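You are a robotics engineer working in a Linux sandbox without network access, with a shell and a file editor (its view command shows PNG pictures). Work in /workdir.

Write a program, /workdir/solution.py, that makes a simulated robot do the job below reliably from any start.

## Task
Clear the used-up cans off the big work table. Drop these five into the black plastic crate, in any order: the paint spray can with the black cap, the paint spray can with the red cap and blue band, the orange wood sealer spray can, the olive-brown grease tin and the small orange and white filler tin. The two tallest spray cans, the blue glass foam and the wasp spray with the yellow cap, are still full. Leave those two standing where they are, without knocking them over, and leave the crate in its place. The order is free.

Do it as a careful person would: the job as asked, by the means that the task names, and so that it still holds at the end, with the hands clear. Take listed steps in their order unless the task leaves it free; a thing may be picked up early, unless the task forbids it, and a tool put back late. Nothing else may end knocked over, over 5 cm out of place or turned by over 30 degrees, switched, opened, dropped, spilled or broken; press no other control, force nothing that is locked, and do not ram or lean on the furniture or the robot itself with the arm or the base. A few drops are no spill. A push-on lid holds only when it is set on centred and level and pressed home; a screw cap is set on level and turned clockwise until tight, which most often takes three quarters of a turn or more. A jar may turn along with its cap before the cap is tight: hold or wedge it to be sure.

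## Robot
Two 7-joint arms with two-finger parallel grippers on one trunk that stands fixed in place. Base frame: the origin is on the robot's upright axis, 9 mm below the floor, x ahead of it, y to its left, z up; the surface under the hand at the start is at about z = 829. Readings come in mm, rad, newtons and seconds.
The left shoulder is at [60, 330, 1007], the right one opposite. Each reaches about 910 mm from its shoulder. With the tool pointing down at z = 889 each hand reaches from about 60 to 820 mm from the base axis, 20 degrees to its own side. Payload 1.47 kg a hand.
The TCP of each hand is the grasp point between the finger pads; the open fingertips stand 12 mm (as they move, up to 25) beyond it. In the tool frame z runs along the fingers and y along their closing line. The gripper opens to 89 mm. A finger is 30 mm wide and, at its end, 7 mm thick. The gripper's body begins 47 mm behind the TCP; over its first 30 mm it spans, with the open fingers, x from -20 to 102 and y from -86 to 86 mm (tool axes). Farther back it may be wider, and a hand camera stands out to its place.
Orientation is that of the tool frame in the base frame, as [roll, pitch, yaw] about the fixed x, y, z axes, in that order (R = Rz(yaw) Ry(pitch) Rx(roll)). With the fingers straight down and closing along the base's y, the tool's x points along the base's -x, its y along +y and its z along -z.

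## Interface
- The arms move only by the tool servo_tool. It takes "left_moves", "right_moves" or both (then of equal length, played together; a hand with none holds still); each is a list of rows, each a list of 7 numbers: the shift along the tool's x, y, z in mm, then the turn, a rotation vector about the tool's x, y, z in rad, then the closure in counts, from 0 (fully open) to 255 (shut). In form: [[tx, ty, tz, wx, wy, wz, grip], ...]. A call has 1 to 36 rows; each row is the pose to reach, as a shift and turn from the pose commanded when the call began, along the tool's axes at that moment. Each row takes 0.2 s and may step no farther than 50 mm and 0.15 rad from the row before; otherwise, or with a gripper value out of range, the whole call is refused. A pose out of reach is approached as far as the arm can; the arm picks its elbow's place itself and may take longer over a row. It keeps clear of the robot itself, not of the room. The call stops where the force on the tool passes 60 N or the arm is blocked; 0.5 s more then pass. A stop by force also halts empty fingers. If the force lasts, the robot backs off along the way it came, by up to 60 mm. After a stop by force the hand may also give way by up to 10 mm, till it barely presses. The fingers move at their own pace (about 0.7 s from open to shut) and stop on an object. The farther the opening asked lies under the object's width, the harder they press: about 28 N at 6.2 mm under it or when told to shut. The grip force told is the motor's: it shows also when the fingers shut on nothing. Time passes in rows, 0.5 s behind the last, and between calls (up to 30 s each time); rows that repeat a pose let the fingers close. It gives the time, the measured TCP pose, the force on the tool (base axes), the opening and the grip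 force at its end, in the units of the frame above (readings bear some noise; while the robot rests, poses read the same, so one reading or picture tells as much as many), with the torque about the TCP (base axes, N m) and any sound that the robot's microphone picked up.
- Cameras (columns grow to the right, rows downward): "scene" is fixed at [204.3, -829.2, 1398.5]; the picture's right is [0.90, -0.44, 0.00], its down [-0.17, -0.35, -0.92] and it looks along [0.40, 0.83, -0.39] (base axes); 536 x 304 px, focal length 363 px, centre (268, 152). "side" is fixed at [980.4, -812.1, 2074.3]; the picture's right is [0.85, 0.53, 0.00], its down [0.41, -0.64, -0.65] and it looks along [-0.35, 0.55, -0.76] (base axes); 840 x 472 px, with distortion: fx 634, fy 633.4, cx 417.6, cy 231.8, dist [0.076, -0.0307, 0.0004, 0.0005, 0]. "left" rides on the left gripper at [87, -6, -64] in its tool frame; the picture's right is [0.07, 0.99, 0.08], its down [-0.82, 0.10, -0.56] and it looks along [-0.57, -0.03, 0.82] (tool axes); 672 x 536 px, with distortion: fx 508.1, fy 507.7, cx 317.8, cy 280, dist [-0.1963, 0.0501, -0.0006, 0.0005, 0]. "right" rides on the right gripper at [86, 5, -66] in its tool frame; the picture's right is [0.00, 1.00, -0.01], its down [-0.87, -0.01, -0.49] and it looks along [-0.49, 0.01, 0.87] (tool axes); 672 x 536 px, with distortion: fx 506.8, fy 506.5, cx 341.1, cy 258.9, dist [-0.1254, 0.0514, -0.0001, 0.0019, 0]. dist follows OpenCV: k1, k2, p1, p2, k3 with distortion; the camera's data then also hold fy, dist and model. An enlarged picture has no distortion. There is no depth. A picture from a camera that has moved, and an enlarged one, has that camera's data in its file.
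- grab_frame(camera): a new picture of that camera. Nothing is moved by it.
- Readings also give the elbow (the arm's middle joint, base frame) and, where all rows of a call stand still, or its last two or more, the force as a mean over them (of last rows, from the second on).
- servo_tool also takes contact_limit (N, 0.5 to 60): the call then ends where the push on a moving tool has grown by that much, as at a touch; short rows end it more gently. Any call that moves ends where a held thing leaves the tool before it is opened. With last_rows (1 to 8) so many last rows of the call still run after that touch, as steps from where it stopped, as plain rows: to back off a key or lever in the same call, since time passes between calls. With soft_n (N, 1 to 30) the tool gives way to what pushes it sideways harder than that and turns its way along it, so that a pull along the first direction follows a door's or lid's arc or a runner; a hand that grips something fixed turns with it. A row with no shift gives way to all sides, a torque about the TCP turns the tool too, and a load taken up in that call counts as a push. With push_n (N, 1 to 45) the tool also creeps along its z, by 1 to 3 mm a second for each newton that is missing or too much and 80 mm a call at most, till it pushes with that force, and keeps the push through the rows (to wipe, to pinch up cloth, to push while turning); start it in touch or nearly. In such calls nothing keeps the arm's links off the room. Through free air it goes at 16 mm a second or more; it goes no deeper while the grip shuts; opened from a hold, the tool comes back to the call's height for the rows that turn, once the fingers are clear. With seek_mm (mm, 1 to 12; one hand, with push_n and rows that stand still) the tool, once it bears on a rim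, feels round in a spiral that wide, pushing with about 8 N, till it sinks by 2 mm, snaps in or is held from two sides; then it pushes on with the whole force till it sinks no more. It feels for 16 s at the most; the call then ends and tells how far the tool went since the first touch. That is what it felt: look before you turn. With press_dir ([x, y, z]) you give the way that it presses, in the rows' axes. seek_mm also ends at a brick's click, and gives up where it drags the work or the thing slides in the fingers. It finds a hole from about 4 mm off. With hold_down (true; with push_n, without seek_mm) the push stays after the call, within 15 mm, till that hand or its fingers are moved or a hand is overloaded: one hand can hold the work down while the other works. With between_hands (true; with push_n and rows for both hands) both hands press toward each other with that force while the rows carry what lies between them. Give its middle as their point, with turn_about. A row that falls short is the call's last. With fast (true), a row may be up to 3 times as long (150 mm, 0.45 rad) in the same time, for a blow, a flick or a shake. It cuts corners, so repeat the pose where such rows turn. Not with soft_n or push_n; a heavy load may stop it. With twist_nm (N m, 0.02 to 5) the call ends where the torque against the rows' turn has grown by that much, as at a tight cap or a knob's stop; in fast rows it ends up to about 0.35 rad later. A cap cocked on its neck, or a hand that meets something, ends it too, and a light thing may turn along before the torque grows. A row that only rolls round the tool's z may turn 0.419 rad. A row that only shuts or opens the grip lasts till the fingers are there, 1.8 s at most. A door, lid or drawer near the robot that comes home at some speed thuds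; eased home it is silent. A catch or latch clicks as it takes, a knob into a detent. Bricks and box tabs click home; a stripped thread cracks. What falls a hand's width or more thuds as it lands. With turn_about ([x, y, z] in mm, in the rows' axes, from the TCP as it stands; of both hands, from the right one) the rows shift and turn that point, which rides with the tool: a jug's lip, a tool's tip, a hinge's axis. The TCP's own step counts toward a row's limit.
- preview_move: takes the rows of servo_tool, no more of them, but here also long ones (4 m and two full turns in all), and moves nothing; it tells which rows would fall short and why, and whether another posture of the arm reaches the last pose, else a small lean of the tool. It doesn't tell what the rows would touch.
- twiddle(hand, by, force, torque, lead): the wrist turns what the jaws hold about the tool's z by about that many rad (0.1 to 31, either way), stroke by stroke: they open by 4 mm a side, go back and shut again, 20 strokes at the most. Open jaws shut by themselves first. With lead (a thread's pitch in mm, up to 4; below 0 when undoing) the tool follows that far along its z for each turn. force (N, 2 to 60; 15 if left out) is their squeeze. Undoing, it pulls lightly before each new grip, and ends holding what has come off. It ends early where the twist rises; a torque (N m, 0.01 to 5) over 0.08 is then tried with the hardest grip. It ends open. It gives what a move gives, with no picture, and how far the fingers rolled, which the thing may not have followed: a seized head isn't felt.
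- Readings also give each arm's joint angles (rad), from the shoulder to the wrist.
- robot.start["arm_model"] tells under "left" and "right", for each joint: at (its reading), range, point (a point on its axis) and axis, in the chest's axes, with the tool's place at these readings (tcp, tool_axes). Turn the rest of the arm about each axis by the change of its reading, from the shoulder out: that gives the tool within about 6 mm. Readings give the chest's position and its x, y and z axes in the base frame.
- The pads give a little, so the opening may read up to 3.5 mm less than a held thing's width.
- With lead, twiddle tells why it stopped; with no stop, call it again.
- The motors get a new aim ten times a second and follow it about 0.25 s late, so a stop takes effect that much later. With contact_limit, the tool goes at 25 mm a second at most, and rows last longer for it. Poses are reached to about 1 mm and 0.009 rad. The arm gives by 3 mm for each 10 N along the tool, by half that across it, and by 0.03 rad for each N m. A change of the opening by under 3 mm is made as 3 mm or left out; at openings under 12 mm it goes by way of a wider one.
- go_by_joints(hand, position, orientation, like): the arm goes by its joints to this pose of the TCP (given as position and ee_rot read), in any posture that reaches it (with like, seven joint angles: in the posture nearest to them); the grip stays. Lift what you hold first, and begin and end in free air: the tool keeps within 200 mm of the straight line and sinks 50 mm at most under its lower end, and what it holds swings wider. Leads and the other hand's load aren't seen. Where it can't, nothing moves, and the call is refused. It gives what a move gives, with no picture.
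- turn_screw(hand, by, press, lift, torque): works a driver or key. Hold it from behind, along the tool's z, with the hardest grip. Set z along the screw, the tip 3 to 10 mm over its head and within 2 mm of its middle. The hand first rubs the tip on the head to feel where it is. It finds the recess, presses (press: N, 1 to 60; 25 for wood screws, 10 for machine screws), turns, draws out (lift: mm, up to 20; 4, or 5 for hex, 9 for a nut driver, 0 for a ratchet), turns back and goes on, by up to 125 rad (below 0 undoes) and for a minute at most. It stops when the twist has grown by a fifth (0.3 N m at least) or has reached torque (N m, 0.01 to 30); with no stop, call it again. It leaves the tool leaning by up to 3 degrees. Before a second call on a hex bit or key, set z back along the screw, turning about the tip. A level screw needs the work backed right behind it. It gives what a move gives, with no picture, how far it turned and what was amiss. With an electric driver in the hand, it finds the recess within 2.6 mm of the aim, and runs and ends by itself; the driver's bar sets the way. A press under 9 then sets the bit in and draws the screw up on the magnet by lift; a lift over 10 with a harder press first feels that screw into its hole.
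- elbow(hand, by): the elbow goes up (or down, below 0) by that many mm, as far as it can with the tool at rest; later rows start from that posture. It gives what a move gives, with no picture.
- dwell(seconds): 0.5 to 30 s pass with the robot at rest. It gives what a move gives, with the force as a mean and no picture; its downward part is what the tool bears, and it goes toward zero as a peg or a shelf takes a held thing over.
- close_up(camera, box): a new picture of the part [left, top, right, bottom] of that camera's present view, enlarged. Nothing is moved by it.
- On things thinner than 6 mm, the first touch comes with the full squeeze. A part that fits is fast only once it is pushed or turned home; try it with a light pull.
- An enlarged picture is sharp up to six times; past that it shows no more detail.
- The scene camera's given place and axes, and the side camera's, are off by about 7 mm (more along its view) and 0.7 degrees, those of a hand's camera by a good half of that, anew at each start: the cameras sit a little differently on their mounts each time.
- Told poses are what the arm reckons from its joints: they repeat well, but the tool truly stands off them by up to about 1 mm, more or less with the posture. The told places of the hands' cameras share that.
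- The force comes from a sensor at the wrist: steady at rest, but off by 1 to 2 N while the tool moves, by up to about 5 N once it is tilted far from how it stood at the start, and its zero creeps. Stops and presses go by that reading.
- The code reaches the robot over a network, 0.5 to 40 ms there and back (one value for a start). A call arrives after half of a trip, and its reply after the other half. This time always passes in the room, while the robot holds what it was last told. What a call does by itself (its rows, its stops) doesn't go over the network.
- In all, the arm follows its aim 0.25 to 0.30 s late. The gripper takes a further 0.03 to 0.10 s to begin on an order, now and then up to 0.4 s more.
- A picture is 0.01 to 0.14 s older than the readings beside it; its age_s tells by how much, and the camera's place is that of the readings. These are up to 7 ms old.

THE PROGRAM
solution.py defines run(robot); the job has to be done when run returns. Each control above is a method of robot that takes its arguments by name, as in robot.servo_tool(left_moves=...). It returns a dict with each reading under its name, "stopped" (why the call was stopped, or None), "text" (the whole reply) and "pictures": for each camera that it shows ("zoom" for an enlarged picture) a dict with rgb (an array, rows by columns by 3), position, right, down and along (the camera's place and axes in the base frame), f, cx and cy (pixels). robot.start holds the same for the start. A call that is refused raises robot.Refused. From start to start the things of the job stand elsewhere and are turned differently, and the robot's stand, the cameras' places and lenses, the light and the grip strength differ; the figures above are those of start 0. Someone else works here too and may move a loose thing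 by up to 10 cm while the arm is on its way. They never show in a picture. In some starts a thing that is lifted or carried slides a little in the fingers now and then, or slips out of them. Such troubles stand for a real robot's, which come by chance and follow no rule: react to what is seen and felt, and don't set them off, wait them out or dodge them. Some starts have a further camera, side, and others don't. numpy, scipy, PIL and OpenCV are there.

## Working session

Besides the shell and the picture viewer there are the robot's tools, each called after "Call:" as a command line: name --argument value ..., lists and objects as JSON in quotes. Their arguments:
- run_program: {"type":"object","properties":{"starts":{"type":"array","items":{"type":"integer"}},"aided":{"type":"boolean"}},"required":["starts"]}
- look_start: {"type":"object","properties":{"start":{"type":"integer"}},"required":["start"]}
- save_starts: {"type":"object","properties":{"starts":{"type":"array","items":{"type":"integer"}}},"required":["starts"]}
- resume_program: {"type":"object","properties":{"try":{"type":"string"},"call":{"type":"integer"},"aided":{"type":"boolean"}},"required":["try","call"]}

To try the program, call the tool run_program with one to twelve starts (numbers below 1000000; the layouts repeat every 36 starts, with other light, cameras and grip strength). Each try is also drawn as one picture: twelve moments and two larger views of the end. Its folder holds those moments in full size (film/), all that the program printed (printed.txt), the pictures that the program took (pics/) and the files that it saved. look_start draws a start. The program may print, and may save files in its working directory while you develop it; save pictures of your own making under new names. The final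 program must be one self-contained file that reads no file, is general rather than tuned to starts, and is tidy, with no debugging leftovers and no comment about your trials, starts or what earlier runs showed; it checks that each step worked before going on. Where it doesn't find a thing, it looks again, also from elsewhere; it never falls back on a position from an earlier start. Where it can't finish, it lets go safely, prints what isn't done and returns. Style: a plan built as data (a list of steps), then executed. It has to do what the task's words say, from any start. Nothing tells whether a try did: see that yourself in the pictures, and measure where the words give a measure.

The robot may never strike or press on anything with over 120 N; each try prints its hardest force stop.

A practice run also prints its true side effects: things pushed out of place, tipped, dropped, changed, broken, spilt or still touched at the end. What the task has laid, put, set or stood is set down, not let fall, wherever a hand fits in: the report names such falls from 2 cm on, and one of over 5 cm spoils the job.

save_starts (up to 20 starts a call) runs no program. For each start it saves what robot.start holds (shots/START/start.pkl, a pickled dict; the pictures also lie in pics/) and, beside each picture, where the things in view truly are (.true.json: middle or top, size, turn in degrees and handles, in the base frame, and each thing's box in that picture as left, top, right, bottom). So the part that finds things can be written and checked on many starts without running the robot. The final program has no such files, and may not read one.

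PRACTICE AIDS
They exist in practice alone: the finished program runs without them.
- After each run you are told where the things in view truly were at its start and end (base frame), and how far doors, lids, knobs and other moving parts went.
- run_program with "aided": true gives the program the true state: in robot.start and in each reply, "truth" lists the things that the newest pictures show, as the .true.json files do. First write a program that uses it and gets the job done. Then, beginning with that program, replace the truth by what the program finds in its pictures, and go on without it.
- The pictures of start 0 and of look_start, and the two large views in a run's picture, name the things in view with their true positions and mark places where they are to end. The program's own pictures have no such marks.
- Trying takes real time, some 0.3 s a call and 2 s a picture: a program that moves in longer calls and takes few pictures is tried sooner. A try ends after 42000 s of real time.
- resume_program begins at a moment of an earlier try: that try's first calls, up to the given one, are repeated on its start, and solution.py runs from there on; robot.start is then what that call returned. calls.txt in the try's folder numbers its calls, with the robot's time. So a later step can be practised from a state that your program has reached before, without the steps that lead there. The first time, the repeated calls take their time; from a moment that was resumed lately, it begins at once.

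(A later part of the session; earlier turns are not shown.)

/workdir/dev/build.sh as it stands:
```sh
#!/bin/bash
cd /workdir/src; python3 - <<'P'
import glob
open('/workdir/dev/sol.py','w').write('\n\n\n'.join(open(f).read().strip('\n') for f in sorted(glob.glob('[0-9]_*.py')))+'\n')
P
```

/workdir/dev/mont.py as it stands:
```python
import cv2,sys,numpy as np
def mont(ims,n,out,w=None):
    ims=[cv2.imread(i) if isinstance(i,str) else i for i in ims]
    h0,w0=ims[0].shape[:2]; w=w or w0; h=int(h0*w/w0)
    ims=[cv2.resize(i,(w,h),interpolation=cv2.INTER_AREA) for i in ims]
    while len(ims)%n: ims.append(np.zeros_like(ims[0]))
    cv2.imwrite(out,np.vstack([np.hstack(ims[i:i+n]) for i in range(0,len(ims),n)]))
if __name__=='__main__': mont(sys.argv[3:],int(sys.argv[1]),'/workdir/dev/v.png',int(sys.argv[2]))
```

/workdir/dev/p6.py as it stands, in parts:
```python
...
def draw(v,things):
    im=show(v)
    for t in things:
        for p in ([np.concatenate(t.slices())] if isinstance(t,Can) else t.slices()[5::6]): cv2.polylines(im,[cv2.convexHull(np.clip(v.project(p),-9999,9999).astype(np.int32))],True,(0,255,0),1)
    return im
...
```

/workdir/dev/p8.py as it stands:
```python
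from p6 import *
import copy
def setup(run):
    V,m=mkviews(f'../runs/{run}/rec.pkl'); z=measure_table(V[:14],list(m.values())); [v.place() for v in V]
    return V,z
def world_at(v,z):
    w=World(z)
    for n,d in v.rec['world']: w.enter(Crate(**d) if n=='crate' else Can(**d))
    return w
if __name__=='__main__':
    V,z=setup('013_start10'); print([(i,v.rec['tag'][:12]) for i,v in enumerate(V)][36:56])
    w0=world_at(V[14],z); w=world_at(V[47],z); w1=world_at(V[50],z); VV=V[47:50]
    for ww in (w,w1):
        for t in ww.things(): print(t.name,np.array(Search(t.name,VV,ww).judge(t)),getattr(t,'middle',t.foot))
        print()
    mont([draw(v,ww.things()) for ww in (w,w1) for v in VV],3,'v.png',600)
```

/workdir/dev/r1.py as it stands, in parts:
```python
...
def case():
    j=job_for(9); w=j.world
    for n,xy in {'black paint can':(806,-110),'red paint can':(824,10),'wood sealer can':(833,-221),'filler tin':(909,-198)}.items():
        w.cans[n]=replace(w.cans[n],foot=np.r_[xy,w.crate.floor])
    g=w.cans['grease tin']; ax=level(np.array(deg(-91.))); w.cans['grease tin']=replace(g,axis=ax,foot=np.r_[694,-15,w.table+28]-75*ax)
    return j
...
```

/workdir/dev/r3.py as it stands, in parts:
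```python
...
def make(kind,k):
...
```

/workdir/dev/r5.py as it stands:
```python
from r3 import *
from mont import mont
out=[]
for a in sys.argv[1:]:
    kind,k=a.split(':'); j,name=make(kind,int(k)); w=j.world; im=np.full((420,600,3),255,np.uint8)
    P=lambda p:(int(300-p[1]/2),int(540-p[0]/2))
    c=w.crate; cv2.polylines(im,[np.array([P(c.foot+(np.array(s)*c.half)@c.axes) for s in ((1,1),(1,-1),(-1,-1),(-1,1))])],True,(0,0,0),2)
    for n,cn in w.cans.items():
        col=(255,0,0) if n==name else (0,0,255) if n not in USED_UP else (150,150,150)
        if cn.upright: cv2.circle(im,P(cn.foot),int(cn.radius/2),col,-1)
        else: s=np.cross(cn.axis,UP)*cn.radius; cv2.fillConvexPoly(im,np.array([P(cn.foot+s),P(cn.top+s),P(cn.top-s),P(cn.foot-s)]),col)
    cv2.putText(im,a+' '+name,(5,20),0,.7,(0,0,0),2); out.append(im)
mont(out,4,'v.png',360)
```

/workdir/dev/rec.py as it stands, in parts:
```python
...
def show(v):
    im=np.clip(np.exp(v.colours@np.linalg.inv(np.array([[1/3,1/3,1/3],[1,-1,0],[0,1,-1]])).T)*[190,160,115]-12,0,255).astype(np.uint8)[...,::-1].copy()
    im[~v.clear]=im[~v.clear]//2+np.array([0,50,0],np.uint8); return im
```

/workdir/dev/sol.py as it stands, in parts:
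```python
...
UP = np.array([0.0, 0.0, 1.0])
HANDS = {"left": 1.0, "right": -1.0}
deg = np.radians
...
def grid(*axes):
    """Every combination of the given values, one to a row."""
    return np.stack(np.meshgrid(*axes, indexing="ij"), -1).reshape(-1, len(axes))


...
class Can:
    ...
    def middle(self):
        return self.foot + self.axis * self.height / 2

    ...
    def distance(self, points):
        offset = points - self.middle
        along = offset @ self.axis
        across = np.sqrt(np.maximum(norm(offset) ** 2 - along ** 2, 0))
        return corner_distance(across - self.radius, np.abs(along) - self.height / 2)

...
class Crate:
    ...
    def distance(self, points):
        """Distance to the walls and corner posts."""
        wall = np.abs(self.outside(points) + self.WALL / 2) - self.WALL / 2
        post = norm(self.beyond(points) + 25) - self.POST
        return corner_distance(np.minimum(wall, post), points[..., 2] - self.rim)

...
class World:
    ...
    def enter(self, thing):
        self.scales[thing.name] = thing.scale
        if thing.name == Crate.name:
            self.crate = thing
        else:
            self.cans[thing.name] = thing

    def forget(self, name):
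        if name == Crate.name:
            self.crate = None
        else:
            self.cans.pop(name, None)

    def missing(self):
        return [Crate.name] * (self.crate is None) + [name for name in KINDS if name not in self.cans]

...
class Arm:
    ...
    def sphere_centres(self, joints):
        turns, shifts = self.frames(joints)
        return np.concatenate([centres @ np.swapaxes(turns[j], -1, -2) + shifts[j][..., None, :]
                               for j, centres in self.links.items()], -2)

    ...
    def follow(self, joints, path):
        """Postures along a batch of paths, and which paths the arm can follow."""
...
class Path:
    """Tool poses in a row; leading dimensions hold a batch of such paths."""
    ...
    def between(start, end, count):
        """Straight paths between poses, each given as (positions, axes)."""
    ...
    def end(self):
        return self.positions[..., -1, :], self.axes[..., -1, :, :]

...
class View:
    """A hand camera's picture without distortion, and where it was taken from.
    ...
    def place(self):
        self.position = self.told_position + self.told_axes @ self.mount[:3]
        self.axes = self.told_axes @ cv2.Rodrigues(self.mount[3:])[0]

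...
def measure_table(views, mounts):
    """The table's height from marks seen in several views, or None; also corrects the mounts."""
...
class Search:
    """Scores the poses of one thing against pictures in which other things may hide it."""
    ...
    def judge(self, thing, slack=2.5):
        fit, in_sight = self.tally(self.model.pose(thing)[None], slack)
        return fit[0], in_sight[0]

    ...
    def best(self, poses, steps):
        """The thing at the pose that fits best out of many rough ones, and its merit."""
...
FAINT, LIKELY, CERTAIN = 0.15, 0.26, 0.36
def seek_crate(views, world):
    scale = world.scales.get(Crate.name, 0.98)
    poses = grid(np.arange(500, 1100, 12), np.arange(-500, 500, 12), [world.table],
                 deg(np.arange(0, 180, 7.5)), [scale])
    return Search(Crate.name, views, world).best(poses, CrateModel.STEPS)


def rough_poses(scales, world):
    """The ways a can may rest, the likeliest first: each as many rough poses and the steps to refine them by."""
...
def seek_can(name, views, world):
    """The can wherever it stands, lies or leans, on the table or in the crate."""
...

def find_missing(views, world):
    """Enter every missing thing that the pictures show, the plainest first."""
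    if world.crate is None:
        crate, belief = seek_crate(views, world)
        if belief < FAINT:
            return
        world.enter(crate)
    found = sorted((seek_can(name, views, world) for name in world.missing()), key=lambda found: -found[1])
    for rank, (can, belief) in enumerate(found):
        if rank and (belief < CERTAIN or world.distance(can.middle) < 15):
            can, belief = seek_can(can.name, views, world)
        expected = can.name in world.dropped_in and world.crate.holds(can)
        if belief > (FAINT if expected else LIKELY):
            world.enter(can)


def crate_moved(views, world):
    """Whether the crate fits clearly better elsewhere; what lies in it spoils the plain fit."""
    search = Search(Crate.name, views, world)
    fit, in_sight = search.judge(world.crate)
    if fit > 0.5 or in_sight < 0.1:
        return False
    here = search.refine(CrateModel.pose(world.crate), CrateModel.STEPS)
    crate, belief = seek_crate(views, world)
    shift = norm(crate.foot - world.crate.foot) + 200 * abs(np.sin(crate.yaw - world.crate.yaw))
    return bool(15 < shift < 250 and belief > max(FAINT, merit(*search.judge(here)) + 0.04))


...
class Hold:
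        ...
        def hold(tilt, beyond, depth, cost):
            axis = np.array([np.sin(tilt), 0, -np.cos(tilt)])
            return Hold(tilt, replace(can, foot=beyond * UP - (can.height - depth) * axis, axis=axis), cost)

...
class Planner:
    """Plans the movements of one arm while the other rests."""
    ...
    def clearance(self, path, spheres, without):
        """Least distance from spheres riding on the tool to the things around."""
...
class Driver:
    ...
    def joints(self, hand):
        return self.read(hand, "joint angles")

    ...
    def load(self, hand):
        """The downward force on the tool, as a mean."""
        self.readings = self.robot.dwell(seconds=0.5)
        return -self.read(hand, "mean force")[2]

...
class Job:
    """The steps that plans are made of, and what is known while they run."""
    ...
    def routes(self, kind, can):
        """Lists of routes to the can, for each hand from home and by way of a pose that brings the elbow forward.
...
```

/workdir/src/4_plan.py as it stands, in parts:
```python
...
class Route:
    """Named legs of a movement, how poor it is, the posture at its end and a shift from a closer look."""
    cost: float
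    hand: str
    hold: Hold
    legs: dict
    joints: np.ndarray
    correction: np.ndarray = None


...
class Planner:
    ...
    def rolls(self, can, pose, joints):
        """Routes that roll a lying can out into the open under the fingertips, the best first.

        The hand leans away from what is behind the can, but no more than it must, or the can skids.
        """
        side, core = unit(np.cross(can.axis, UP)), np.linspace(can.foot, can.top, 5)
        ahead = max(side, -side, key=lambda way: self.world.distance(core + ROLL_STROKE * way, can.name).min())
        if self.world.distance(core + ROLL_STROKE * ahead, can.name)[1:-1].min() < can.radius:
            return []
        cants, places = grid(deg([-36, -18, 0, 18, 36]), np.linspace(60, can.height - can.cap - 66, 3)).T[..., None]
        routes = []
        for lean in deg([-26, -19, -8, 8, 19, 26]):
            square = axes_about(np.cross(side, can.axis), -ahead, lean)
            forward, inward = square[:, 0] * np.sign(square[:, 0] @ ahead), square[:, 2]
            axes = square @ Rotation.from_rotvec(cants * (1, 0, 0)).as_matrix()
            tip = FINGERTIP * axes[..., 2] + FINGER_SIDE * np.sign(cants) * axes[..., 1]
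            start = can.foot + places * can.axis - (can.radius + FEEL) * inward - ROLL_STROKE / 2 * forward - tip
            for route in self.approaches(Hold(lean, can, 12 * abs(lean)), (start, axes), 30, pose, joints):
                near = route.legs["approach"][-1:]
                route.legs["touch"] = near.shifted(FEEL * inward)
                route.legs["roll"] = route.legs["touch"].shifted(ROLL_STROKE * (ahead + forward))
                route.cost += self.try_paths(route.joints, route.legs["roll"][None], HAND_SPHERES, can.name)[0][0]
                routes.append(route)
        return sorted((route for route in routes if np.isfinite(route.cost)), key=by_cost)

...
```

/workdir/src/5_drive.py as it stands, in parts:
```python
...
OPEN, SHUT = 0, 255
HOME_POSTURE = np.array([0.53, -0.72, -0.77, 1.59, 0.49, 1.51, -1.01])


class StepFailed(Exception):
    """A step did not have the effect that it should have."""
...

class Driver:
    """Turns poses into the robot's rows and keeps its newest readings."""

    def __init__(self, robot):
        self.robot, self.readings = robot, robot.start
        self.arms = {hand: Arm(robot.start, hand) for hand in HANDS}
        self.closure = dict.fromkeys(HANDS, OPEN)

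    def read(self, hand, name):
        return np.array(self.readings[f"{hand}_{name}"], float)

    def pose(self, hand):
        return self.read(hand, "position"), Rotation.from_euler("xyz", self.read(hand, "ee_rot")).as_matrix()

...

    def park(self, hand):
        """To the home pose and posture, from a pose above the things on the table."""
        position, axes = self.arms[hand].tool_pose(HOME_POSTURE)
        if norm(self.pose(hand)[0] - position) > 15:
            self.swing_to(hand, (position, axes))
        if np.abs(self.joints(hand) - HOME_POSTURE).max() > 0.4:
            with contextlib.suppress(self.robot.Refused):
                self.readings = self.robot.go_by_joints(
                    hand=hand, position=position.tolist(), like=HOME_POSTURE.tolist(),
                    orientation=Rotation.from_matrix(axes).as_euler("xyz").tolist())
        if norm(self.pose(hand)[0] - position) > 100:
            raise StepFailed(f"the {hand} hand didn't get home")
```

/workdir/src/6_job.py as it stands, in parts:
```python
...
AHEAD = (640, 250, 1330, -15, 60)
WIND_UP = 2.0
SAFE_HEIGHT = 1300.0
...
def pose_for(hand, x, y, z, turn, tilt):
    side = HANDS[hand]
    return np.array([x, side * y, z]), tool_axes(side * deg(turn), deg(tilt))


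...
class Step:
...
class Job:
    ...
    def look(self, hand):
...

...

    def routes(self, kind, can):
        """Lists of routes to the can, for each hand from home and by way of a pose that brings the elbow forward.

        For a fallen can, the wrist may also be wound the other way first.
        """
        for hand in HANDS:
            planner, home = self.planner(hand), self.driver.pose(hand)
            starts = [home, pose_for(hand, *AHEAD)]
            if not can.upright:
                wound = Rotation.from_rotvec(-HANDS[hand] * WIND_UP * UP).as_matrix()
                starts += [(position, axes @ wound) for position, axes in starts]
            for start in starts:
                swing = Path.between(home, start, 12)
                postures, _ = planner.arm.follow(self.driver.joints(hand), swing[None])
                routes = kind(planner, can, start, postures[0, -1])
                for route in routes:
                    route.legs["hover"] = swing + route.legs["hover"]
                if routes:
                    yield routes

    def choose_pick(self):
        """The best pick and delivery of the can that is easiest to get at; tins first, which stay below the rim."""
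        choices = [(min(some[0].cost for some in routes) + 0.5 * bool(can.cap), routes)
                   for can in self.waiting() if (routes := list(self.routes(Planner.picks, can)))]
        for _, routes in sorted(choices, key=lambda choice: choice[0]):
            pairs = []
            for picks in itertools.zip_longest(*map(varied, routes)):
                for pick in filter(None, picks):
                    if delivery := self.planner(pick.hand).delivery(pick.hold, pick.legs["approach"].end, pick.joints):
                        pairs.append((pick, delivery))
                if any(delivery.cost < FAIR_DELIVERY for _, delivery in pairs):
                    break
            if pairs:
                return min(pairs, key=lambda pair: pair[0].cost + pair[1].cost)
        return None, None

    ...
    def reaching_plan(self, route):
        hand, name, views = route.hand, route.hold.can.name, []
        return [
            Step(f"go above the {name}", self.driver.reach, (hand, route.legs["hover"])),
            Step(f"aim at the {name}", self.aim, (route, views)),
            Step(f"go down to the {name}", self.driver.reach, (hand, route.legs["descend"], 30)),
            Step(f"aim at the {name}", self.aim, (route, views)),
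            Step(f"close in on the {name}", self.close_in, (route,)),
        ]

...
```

View /workdir/dev/v.png

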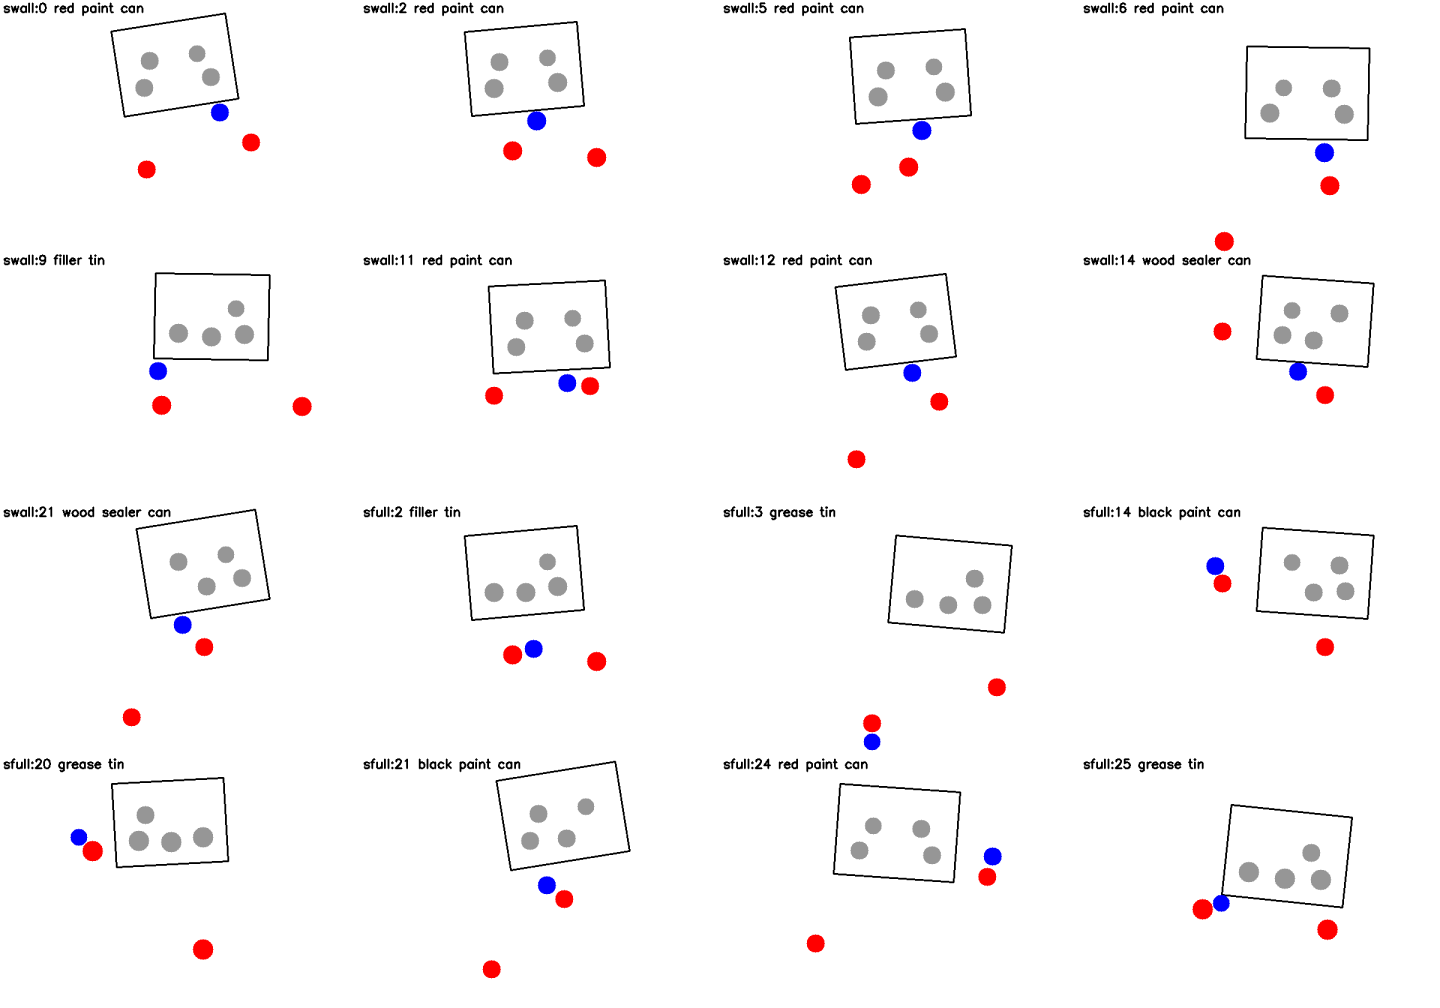

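```bash
cd /workdir/dev; cat > r6.py <<'E'
from r1 import *
from r3 import make
if len(sys.argv)>1: j,name=make(sys.argv[1],int(sys.argv[2]))
else: j,name=case(),'grease tin'
tr=Planner.try_paths; ap=Planner.approaches; L=[0]
def ap2(self,hold,*a): L[0]=round(np.degrees(hold.tilt)); return ap(self,hold,*a)
def tr2(self,joints,path,sp,name):
    c,e=tr(self,joints,path,sp,name); q,a=self.arm.follow(joints,path); cl=self.clearance(path,sp,name)
    lk=(self.world.distance(self.arm.sphere_centres(q),name)-self.arm.radii).min((-1,-2))
    if (cl>5).any() and L[0]<0: print(self.arm.hand,L[0],'q7',joints[6].round(1),'able',(a*1)[cl>5],'cl',cl[cl>5].round(),'links',lk[cl>5].round(),'cost',c[cl>5],e[cl>5][0])
    return c,e
Planner.try_paths=tr2; Planner.approaches=ap2
print([r[0].cost for r in j.routes(Planner.rolls,j.world.cans[name])])
E
python3 r6.py; python3 r5.py wall:2 wall:9 wall:11 wall:14 end:2 end:5 end:6 side:21
```

```text
left -19 q7 -1.0 able [1 0] cl [10. 11.] links [-33. -52.] cost [inf inf] [ 1.1  1.  -0.9  1.2  0.7  1.  -2.9]
left -19 q7 -0.3 able [1 1] cl [10. 11.] links [-29. -52.] cost [inf inf] [ 0.6  0.7 -0.1  1.3 -0.2  0.8 -2.5]
left -26 q7 0.8 able [0 0 0] cl [10. 15. 20.] links [34. 44. 54.] cost [inf inf inf] [-1.9 -1.3  1.7  1.   0.6  1.4  3.6]
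left -19 q7 0.8 able [0 0 0 0] cl [ 5.  7. 10. 11.] links [ 36. -13. -32. -45.] cost [inf inf inf inf] [-2.3 -1.3  2.   0.4  0.4  1.7  3.7]
left -26 q7 1.6 able [0 0 0] cl [ 8. 10. 12.] links [29. -5.  5.] cost [inf inf inf] [ 0.3  1.   0.9  1.  -1.4  1.7  4.3]
left -19 q7 1.6 able [0 0] cl [10. 11.] links [-33. -45.] cost [inf inf] [ 0.1  0.9  0.7  1.2 -0.8  1.   4.1]
right -26 q7 -1.0 able [0 0 0] cl [10. 15. 20.] links [52. 62. 72.] cost [inf inf inf] [ 1.1  0.7 -0.8  1.6  1.5  0.8 -3.7]
right -19 q7 -1.0 able [0 0 0 0 0] cl [12. 13. 13. 10. 11.] links [ 54.  65.  67.   5. -10.] cost [inf inf inf inf inf] [ 1.1  0.8 -1.   1.5  1.5  1.  -3.6]
right -26 q7 -0.3 able [0 0 0] cl [10. 15. 20.] links [54. 65. 76.] cost [inf inf inf] [ 0.6  0.5 -0.1  1.7  1.1  0.5 -3.6]
right -19 q7 -0.3 able [0 0 0 1 1] cl [12. 13. 13. 10. 11.] links [61. 67. 67. 14. -5.] cost [inf inf inf 3.1 inf] [ 0.6  0.6 -0.2  1.5  1.   0.6 -3.4]
right -26 q7 0.8 able [0 0 0] cl [10. 15. 20.] links [54. 65. 76.] cost [inf inf inf] [0.  0.6 0.6 1.7 0.4 0.3 3. ]
right -19 q7 0.8 able [0 0 0 0 0] cl [12. 13. 13. 10. 11.] links [64. 67. 67. 14. -9.] cost [inf inf inf inf inf] [0.1 0.6 0.5 1.6 0.4 0.5 3.1]
right -26 q7 1.6 able [0 0 0] cl [10. 15. 20.] links [54. 65. 76.] cost [inf inf inf] [-0.   0.6  0.6  1.7  0.2  0.2  3.2]
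right -19 q7 1.6 able [0 0 0 0 0] cl [12. 13. 13. 10. 11.] links [64. 67. 67. 14. -5.] cost [inf inf inf inf inf] [-0.   0.7  0.6  1.6  0.2  0.4  3.3]
[]
```

View /workdir/dev/v.png

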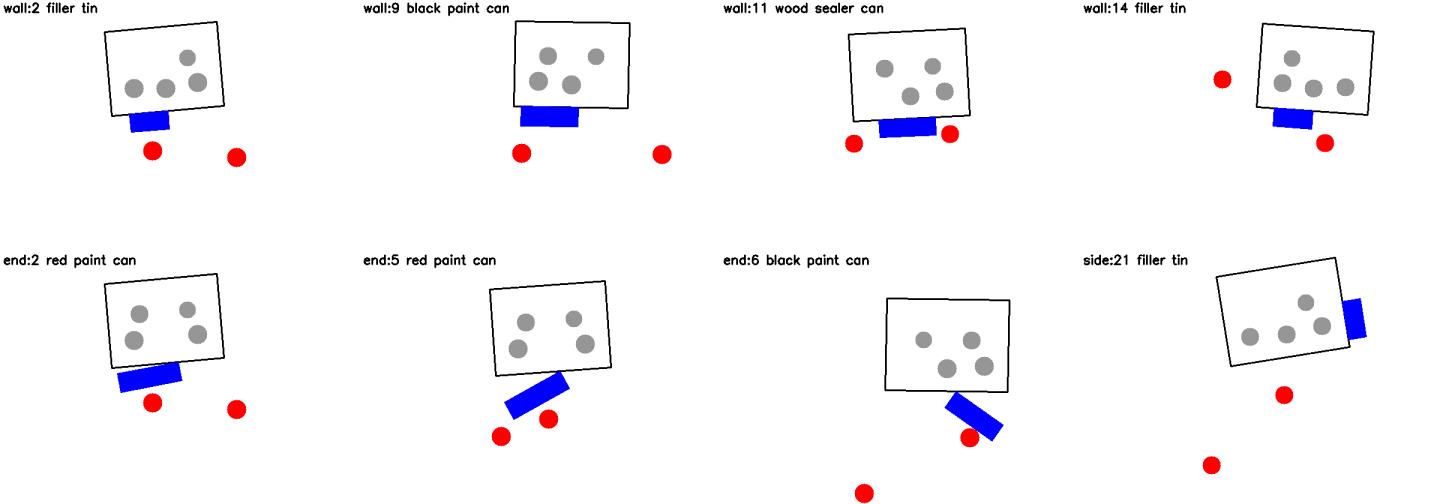

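```bash
cd /workdir/src; python3 - <<'E'
def sub(f,a,b):
    s=open(f).read(); assert s.count(a)==1,(f,a,s.count(a)); open(f,'w').write(s.replace(a,b))
s=open('6_job.py').read()
a=s.index("    def routes(self, kind, can):"); b=s.index("    def choose_pick(self):")
s=s[:a]+'''    def routes(self, kind, can):
        """Lists of routes to the can, for each hand from home and by way of a pose that brings the elbow forward.

        For a fallen can, the last joint may also be wound to the other end of its range first.
        """
        for hand, wind in itertools.product(HANDS, [0] if can.upright else [0, WIND_UP]):
            planner, posture = self.planner(hand), self.driver.joints(hand) + wind * LAST_JOINT
            home, ahead = (self.driver.wound(hand, pose, wind) for pose in (self.driver.pose(hand), pose_for(hand, *AHEAD)))
            for start in (home, ahead):
                swing = Path.between(home, start, 12)
                postures, _ = planner.arm.follow(posture, swing[None])
                routes = kind(planner, can, start, postures[0, -1])
                for route in routes:
                    route.wind, route.legs["hover"] = wind, swing + route.legs["hover"]
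                    route.cost += 0.25 * wind
                if routes:
                    yield routes

'''+s[b:]
s=s.replace('''            home, ahead = (self.driver.wound(hand, pose, wind) for pose in (self.driver.pose(hand), pose_for(hand, *AHEAD)))
            for start in (home, ahead):
''','''            home = wound(hand, self.driver.pose(hand), wind)
            for start in (home, wound(hand, pose_for(hand, *AHEAD), wind)):
''')
s=s.replace("WIND_UP = 2.0","WIND_UP = 2.9")
s=s.replace('''            Step(f"go above the {name}",''','''            Step("wind the wrist", self.driver.wind, (hand, route.wind)),
            Step(f"go above the {name}",''')
open('6_job.py','w').write(s)
sub('5_drive.py','''1.51, -1.01])
''','''1.51, -1.01])
LAST_JOINT = np.eye(7)[6]
''')
sub('5_drive.py','''class Driver:''','''def wound(hand, pose, angle):
    """The tool pose with the last joint turned on by this angle."""
    return pose[0], pose[1] @ Rotation.from_rotvec(-HANDS[hand] * angle * UP).as_matrix()


class Driver:''')
sub('5_drive.py','''                self.readings = self.robot.go_by_joints(
                    hand=hand, position=position.tolist(), like=HOME_POSTURE.tolist(),
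                    orientation=Rotation.from_matrix(axes).as_euler("xyz").tolist())
''','''                self.take_posture(hand, position, axes, HOME_POSTURE)
''')
sub('5_drive.py','''    def park(self, hand):''','''    def take_posture(self, hand, position, axes, joints):
        self.readings = self.robot.go_by_joints(hand=hand, position=position.tolist(), like=joints.tolist(),
                                                orientation=Rotation.from_matrix(axes).as_euler("xyz").tolist())

    def wind(self, hand, angle):
        """Turn the last joint alone."""
        joints = self.joints(hand) + angle * LAST_JOINT
        if angle:
            self.take_posture(hand, *wound(hand, self.pose(hand), angle), joints)
        if np.abs(self.joints(hand) - joints).max() > 0.2:
            raise StepFailed(f"the {hand} arm took another posture")

    def park(self, hand):''')
sub('4_plan.py','''    """Named legs of a movement, how poor it is, the posture at its end and a shift from a closer look."""''','''    """Named legs of a movement, how poor it is and the posture at its end.

    `wind` is a turn of the last joint before it, `correction` a shift from a closer look.
    """''')
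sub('4_plan.py','''    correction: np.ndarray = None
''','''    wind: float = 0.0
    correction: np.ndarray = None
''')
sub('4_plan.py','''        cants, places = grid(deg([-36, -18, 0, 18, 36]), np.linspace(60, can.height - can.cap - 66, 3)).T[..., None]
''','''        cants, places = grid(deg(np.arange(-54, 55, 9)), np.linspace(60, can.height - can.cap - 66, 3)).T[..., None]
''')
sub('4_plan.py',"deg([-26, -19, -8, 8, 19, 26])","deg([-26, -19, -13, -8, 8, 19, 26])")
E
cd ../dev; ./build.sh; python3 r6.py | tail -1; timeout 560 python3 r3.py 26 wall end
```

```text
[np.float64(10.921987437890378), np.float64(8.488618936590115), np.float64(12.617851293395917), np.float64(12.703035864578816)]
wall 3 2 X0(2) 2 2 2 2 0 1 X0(9) 2 X1(11) 2 2 X1(14) 2 2 2 2 2 0 2 0 3 2 2 t82
end 1 0 X0(2) 0 0 0 X0(6) 0 0 0 0 0 0 0 1 0 1 0 0 0 0 0 1 0 0 0 t23
```

```bash
cd /workdir/dev; python3 - <<'E'
import pickle,json
am,R=pickle.load(open('../runs/033_start81/rec.pkl','rb'))
r=R[0]['readings']
open('hook_res.py','w').write('''

_run=run
def run(robot):
    robot.start["arm_model"]='''+json.dumps(am,default=lambda a:a.tolist())+'''
    rp=Job.reaching_plan
    def rp2(self,route):
        c=self.world.cans[route.hold.can.name]; z=route.legs["approach"].end[1][:,2]
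        print("roll" if "roll" in route.legs else "pick",c.name,c.middle.round(),c.axis.round(2),route.hand,route.wind,round(route.cost,1),round(np.degrees(route.hold.tilt)),"cant",round(np.degrees(np.arcsin(z@c.axis))),self.world.missing())
        return rp(self,route)
    Job.reaching_plan=rp2
    _run(robot)
''')
E
cat sol.py hook_res.py > ../solution.py
```

```text
(no output)
```

Call:
resume_program --try "034_start81" --call 186

```text
start 81: the program crashed; ended at 392 s after 0 calls; force stops 0; side effects: none; picture: runs/035_start81/film.png
truly, at the start (base frame, mm): black paint can middle [476.0, 9.0, 907.0], turned 174.0 degrees; scrap crate middle [864.0, -106.0, 900.0], turned -91.0 degrees; red paint can middle [433.0, -379.0, 917.0], turned -66.0 degrees; wood sealer can middle [611.0, -183.0, 915.0], turned 110.0 degrees; grease tin middle [536.0, -73.0, 895.0], turned 100.0 degrees; filler tin middle [505.0, -261.0, 885.0], turned 30.0 degrees; glass foam can middle [570.0, 61.0, 948.0], turned -91.0 degrees; wasp spray can middle [566.0, -407.0, 945.0], turned 47.0 degrees; spray can cap middle [476.0, 9.0, 987.0], turned 174.0 degrees; spray can cap middle [433.0, -379.0, 1007.0], turned -66.0 degrees; spray can cap middle [570.0, 61.0, 1069.0], turned -91.0 degrees; spray can cap middle [566.0, -407.0, 1063.0], turned 47.0 degrees; spray can cap middle [611.0, -183.0, 1002.0], turned 110.0 degrees
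truly, at the end (base frame, mm): black paint can middle [806.0, -110.0, 918.0], turned 91.0 degrees; scrap crate middle [865.0, -106.0, 900.0], turned -91.0 degrees; red paint can middle [824.0, 10.0, 929.0], turned -49.0 degrees; wood sealer can middle [833.0, -221.0, 926.0], turned 73.0 degrees; grease tin middle [694.0, -15.0, 847.0], turned 5.0 degrees; filler tin middle [909.0, -198.0, 896.0], turned 62.0 degrees; glass foam can middle [570.0, 61.0, 948.0], turned -91.0 degrees; wasp spray can middle [566.0, -407.0, 945.0], turned 47.0 degrees; spray can cap middle [566.0, -407.0, 1063.0], turned 47.0 degrees
truly, parts that move: left screw slides from 0 (shut) to 22 (open) mm: 0 at the start, 0 to 0 on the way, 0 at the end; right screw slides from 0 (shut) to 22 (open) mm: 0 at the start, 0 to 0 on the way, 0 at the end; nail slides from 0 (shut) to 22 (open) mm: 0 at the start, 0 to 0 on the way, 0 at the end; teal drill trigger slides from 0 (shut) to 8 (open) mm: -0 at the start, -0 to -0 on the way, -0 at the end
, line 203, in _run_module_as_main
  File "<frozen runpy>", line 88, in _run_code
  File "solution.py", line 1661, in run
    robot.start["arm_model"]={"left": {"at": [0.7107, -0.20316, 0.13177, 1.66208, 0.02548, 1.6804, -2.29982], "range": [[-3.05433, 3.05433], [-2.02458, 2.05949], [-3.05433, 3.05433], [-0.05236, 3.15905], [-3.05433, 3.05433], [-1.65806, 3.10669], [-3.05433, 3.05433]], "point": [[60.0, 330.0, 0.0], [60.0, 330.0, 0.0], [15.2, 368.5, 287.0], [49.4, 330.1, 297.5], [268.7, 81.0, 412.1], [268.7, 81.0, 412.1], [319.4, 24.3, 315.2]], "axis": [[0.0, 0.0, -1.0], [0.6523, 0.7579, 0.0], [0.1529, -0.1316, -0.9795], [0.7442, 0.6674, 0.0265], [-0.6615, 0.7419, -0.1099], [0.7463, 0.6656, 0.0012], [-0.0013, -0.0004, 1.0]], "slides": [false, false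, false, false, false, false, false], "tcp": [319.6, 24.3, 165.4], "tool_axes": [[-1.0, 0.0008, -0.0013], [0.0008, 1.0, 0.0004], [0.0013, 0.0004, -1.0]]}, "right": {"at": [1.1781, -0.75189, -0.40527, 1.87309, -0.29583, 1.9635, -2.38412], "range": [[-3.05433, 3.05433], [-2.02458, 2.05949], [-3.05433, 3.05433], [-0.05236, 3.15905], [-3.05433, 3.05433], [-1.65806, 3.10669], [-3.05433, 3.05433]], "point": [[60.0, -330.0, 0.0], [60.0, -330.0, 0.0], [-16.6, -514.9, 214.0], [16.0, -490.3, 247.0], [240.8, -308.3, 446.2], [240.8, -308.3, 446.2], [295.9, -256.1, 349.2]], "axis": [[0.0, 0.0, 1.0], [-0.9239, 0.3826, 0.0], [-0.2614, -0.6311, 0.7304], [-0.7389, 0.6177, 0.2693], [0.6708, 0.6359, 0.3818], [-0.688, 0.7258, -0.0001], [-0.0006, -0.0007, -1.0]], "slides": [false, false, false, false, false, false, false], "tcp": [295.8, -256.2, 199.4], "tool_axes": [[-1.0, -0.0012, 0.0006], [-0.0012, 1.0, -0.0007], [-0.0006, -0.0007, -1.0]]}}
                                                                                                                                                                                                                                                                                                                                                                                                                                                                                                                                                                                                                                                ^^^^^
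NameError: name 'false' is not defined. Did you mean: 'False'?
```

```bash
cd /workdir/dev; sed -i 's/false/False/g' hook_res.py; cat sol.py hook_res.py > ../solution.py
```

```text
(no output)
```

Call:
resume_program --try "034_start81" --call 186

```text
start 81: the program ran to its end; ended at 478 s after 58 calls; force stops 0; side effects: none; picture: runs/036_start81/film.png
truly, at the start (base frame, mm): black paint can middle [476.0, 9.0, 907.0], turned 174.0 degrees; scrap crate middle [864.0, -106.0, 900.0], turned -91.0 degrees; red paint can middle [433.0, -379.0, 917.0], turned -66.0 degrees; wood sealer can middle [611.0, -183.0, 915.0], turned 110.0 degrees; grease tin middle [536.0, -73.0, 895.0], turned 100.0 degrees; filler tin middle [505.0, -261.0, 885.0], turned 30.0 degrees; glass foam can middle [570.0, 61.0, 948.0], turned -91.0 degrees; wasp spray can middle [566.0, -407.0, 945.0], turned 47.0 degrees; spray can cap middle [476.0, 9.0, 987.0], turned 174.0 degrees; spray can cap middle [433.0, -379.0, 1007.0], turned -66.0 degrees; spray can cap middle [570.0, 61.0, 1069.0], turned -91.0 degrees; spray can cap middle [566.0, -407.0, 1063.0], turned 47.0 degrees; spray can cap middle [611.0, -183.0, 1002.0], turned 110.0 degrees
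truly, at the end (base frame, mm): black paint can middle [806.0, -110.0, 918.0], turned 91.0 degrees; scrap crate middle [865.0, -106.0, 900.0], turned -91.0 degrees; red paint can middle [824.0, 10.0, 929.0], turned -49.0 degrees; wood sealer can middle [833.0, -221.0, 926.0], turned 73.0 degrees; grease tin middle [694.0, -15.0, 847.0], turned 5.0 degrees; filler tin middle [909.0, -198.0, 896.0], turned 62.0 degrees; glass foam can middle [570.0, 61.0, 948.0], turned -91.0 degrees; wasp spray can middle [566.0, -407.0, 945.0], turned 47.0 degrees; spray can cap middle [566.0, -407.0, 1063.0], turned 47.0 degrees
Could not survey the table: the crate is nowhere to be seen
Not done, or not confirmed: the crate was not found; the glass foam can was not found; the wasp spray can was not found; the wood sealer can was not found; the red paint can was not found; the filler tin was not found; the black paint can was not found; the grease tin was not found
```

```bash
cd /workdir/src; python3 - <<'E'
s=open('3_b_find.py').read()
a=s.index("def find_missing(views, world):"); b=s.index("    found = sorted((seek_can(")
s=s[:a]+'''def find_cans(views, world):
    """Enter every missing can that the pictures show, the plainest first."""
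'''+s[b:]
s=s.replace('''def crate_moved(views, world):''','''def find_missing(views, world):
    """Enter every missing thing that the pictures show.

    Cans in the crate hide its floor, so a faint crate is sought again with them in place.
    """
    if world.crate is None:
        crate, belief = seek_crate(views, world)
        if belief < LIKELY:
            guess = World(world.table, crate, dict(world.cans), dict(world.scales))
            find_cans(views, guess)
            crate, belief = seek_crate(views, guess)
        if belief < FAINT:
            return
        world.enter(crate)
    find_cans(views, world)


def crate_moved(views, world):''')
open('3_b_find.py','w').write(s)
E
cd ../dev; ./build.sh; cat > r7.py <<'E'
from p8 import *
import sol as S, time
sc=S.seek_crate
def sc2(v,w):
    c,b=sc(v,w); print('  crate',c.foot.round(),round(np.degrees(c.yaw)),round(c.scale,3),round(b,2),len(w.cans)); return c,b
S.seek_crate=sc2
for run,spans in (('033_start72',[(65,79),(51,54)]),('029_start56',[(54,68)])):
    V,z=setup(run); w0=world_at(V[14],z); print(run,w0.crate)
    for a,b in spans:
        w=World(z,scales=dict(w0.scales)); t=time.time(); S.find_missing(V[a:b],w); print(a,b,w.missing(),round(time.time()-t))
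E
timeout 560 python3 r7.py
```

```text
033_start72 Crate(foot=array([857.97,  16.87, 829.05]), yaw=np.float64(1.7248102234256768), scale=np.float64(0.9627561408117842))
  crate [766.   4. 829.] 99 0.962 0.07 0
  crate [852.  59. 829.] 99 0.968 0.14 5
65 79 ['crate', 'glass foam can', 'wasp spray can', 'wood sealer can', 'red paint can', 'filler tin', 'black paint can', 'grease tin'] 72
  crate [1099. -328.  829.] 95 0.975 0.11 0
  crate [1097. -319.  829.] 96 1.0 0.1 4
51 54 ['crate', 'glass foam can', 'wasp spray can', 'wood sealer can', 'red paint can', 'filler tin', 'black paint can', 'grease tin'] 23
029_start56 Crate(foot=array([854.36,  33.46, 823.74]), yaw=np.float64(1.620998681478959), scale=np.float64(0.9332416426028572))
  crate [1097. -267.  824.] 77 0.786 0.08 0
  crate [568. 222. 824.] 141 0.922 0.06 5
54 68 ['crate', 'glass foam can', 'wasp spray can', 'wood sealer can', 'red paint can', 'filler tin', 'black paint can', 'grease tin'] 65
```

```bash
cd /workdir/src; python3 - <<'E'
s=open('3_b_find.py').read()
a=s.index("def find_missing(views, world):"); b=s.index("def crate_moved(")
s=s[:a]+s[b:]
s=s.replace('''def find_cans(views, world):
    """Enter every missing can that the pictures show, the plainest first."""
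''','''def find_missing(views, world):
    """Enter every missing thing that the pictures show, the plainest first."""
    if world.crate is None:
        crate, belief = seek_crate(views, world)
        if belief < FAINT:
            return
        world.enter(crate)
''')
open('3_b_find.py','w').write(s)
s=open('../dev/hook_res.py').read()
s=s.replace("    _run(robot)\n",'''    global seek_crate; sc=seek_crate
    def seek_crate(v,w): return sc(v,w) if w.scales else (Crate(np.array([864.,-106,w.table]),deg(-91.),.95),.5)
    _run(robot)
''')
open('../dev/hook_res.py','w').write(s)
E
cd ../dev; ./build.sh; diff <(sed -n '/^def find_missing/,/^def crate_moved/p' sol.py) <(sed -n '/^def find_missing/,/^def crate_moved/p' ../runs/034_start81/solution.py) && echo reverted; cat sol.py hook_res.py > ../solution.py
```

```text
reverted
```

Call:
resume_program --try "034_start81" --call 186

```text
start 81: the program ran to its end; ended at 497 s after 58 calls; force stops 0; side effects: none; picture: runs/037_start81/film.png
truly, at the start (base frame, mm): black paint can middle [476.0, 9.0, 907.0], turned 174.0 degrees; scrap crate middle [864.0, -106.0, 900.0], turned -91.0 degrees; red paint can middle [433.0, -379.0, 917.0], turned -66.0 degrees; wood sealer can middle [611.0, -183.0, 915.0], turned 110.0 degrees; grease tin middle [536.0, -73.0, 895.0], turned 100.0 degrees; filler tin middle [505.0, -261.0, 885.0], turned 30.0 degrees; glass foam can middle [570.0, 61.0, 948.0], turned -91.0 degrees; wasp spray can middle [566.0, -407.0, 945.0], turned 47.0 degrees; spray can cap middle [476.0, 9.0, 987.0], turned 174.0 degrees; spray can cap middle [433.0, -379.0, 1007.0], turned -66.0 degrees; spray can cap middle [570.0, 61.0, 1069.0], turned -91.0 degrees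; spray can cap middle [566.0, -407.0, 1063.0], turned 47.0 degrees; spray can cap middle [611.0, -183.0, 1002.0], turned 110.0 degrees
truly, at the end (base frame, mm): black paint can middle [806.0, -110.0, 918.0], turned 91.0 degrees; scrap crate middle [865.0, -106.0, 900.0], turned -91.0 degrees; red paint can middle [824.0, 10.0, 929.0], turned -49.0 degrees; wood sealer can middle [833.0, -221.0, 926.0], turned 73.0 degrees; grease tin middle [694.0, -15.0, 847.0], turned 5.0 degrees; filler tin middle [909.0, -198.0, 896.0], turned 62.0 degrees; glass foam can middle [570.0, 61.0, 948.0], turned -91.0 degrees; wasp spray can middle [566.0, -407.0, 945.0], turned 47.0 degrees; spray can cap middle [566.0, -407.0, 1063.0], turned 47.0 degrees
Not done, or not confirmed: the grease tin was not found
```

```bash
cd /workdir/dev; ls ../runs/037_start81/pics | grep png | tr '\n' ' ' | cut -c1-600; echo; cat > r8.py <<'E'
from p8 import *
import json, sol as S
from PIL import Image
def load_views(run):
    mounts={h:np.zeros(6) for h in HANDS}; V=[]
    for f in sorted(glob.glob(f'../runs/{run}/pics/*.png')):
        h=f[:-4].split('_')[-1]
        if h not in HANDS: continue
        p=json.load(open(f[:-4]+'.json')); p['rgb']=np.array(Image.open(f).convert('RGB'))
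        V.append(View(p,mounts[h],np.zeros((0,4))))
    return V,mounts
if __name__=='__main__':
    V,m=load_views('037_start81'); V=V[-28:]; z=measure_table(V[:14],list(m.values())); [v.place() for v in V]; print(len(V),z)
    w=World(z); w.enter(Crate(np.array([864.,-106,z]),deg(-91.),.95)); find_missing(V[:14],w); print(w.missing())
    n='grease tin'; w.forget(n)
    for sc in ([.94,1.04],[1.0]):
        se=Search(n,V[:14],w)
        for poses,steps in rough_poses(sc,w):
            c,b=se.best(poses,steps); print(sc,c.middle.round(),c.axis.round(2),round(b,2),np.round(se.judge(c),2))
    pickle.dump((V,w),open('/tmp/v81.pkl','wb'))
    c,b=seek_can(n,V[:14],replace(w,scales={n:1.0})); mont([draw(V[i],[c]) for i in (1,2,8,9)],2,'v.png',640)
E
timeout 500 python3 r8.py
```

```text
219_left.png 221_left.png 223_left.png 225_left.png 227_left.png 229_left.png 231_left.png 233_right.png 236_right.png 238_right.png 240_right.png 242_right.png 244_right.png 246_right.png 249_left.png 251_left.png 253_left.png 255_left.png 257_left.png 259_left.png 262_left.png 264_right.png 266_right.png 269_right.png 271_right.png 273_right.png 275_right.png 278_right.png 

28 820.4013565703183
['grease tin']
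[0.94, 1.04] [1071. -451.  890.] [0. 0. 1.] 0.15 [0.4  0.73]
[0.94, 1.04] [892.  -4. 870.] [0.45 0.89 0.09] 0.14 [0.44 0.37]
[0.94, 1.04] [692. -15. 851.] [-0.06  1.   -0.01] 0.23 [0.5  0.88]
[0.94, 1.04] [ 845. -145.  900.] [ 0.51  0.55 -0.66] 0.16 [0.5  0.29]
[1.0] [1060. -443.  895.] [0. 0. 1.] 0.15 [0.4 0.7]
[1.0] [914. -43. 855.] [0.06 1.   0.02] 0.14 [0.42 0.44]
[1.0] [692. -14. 848.] [-0.07  1.    0.05] 0.25 [0.52 0.89]
[1.0] [886. -50. 898.] [ 0.5  -0.61 -0.61] 0.16 [0.45 0.46]
```

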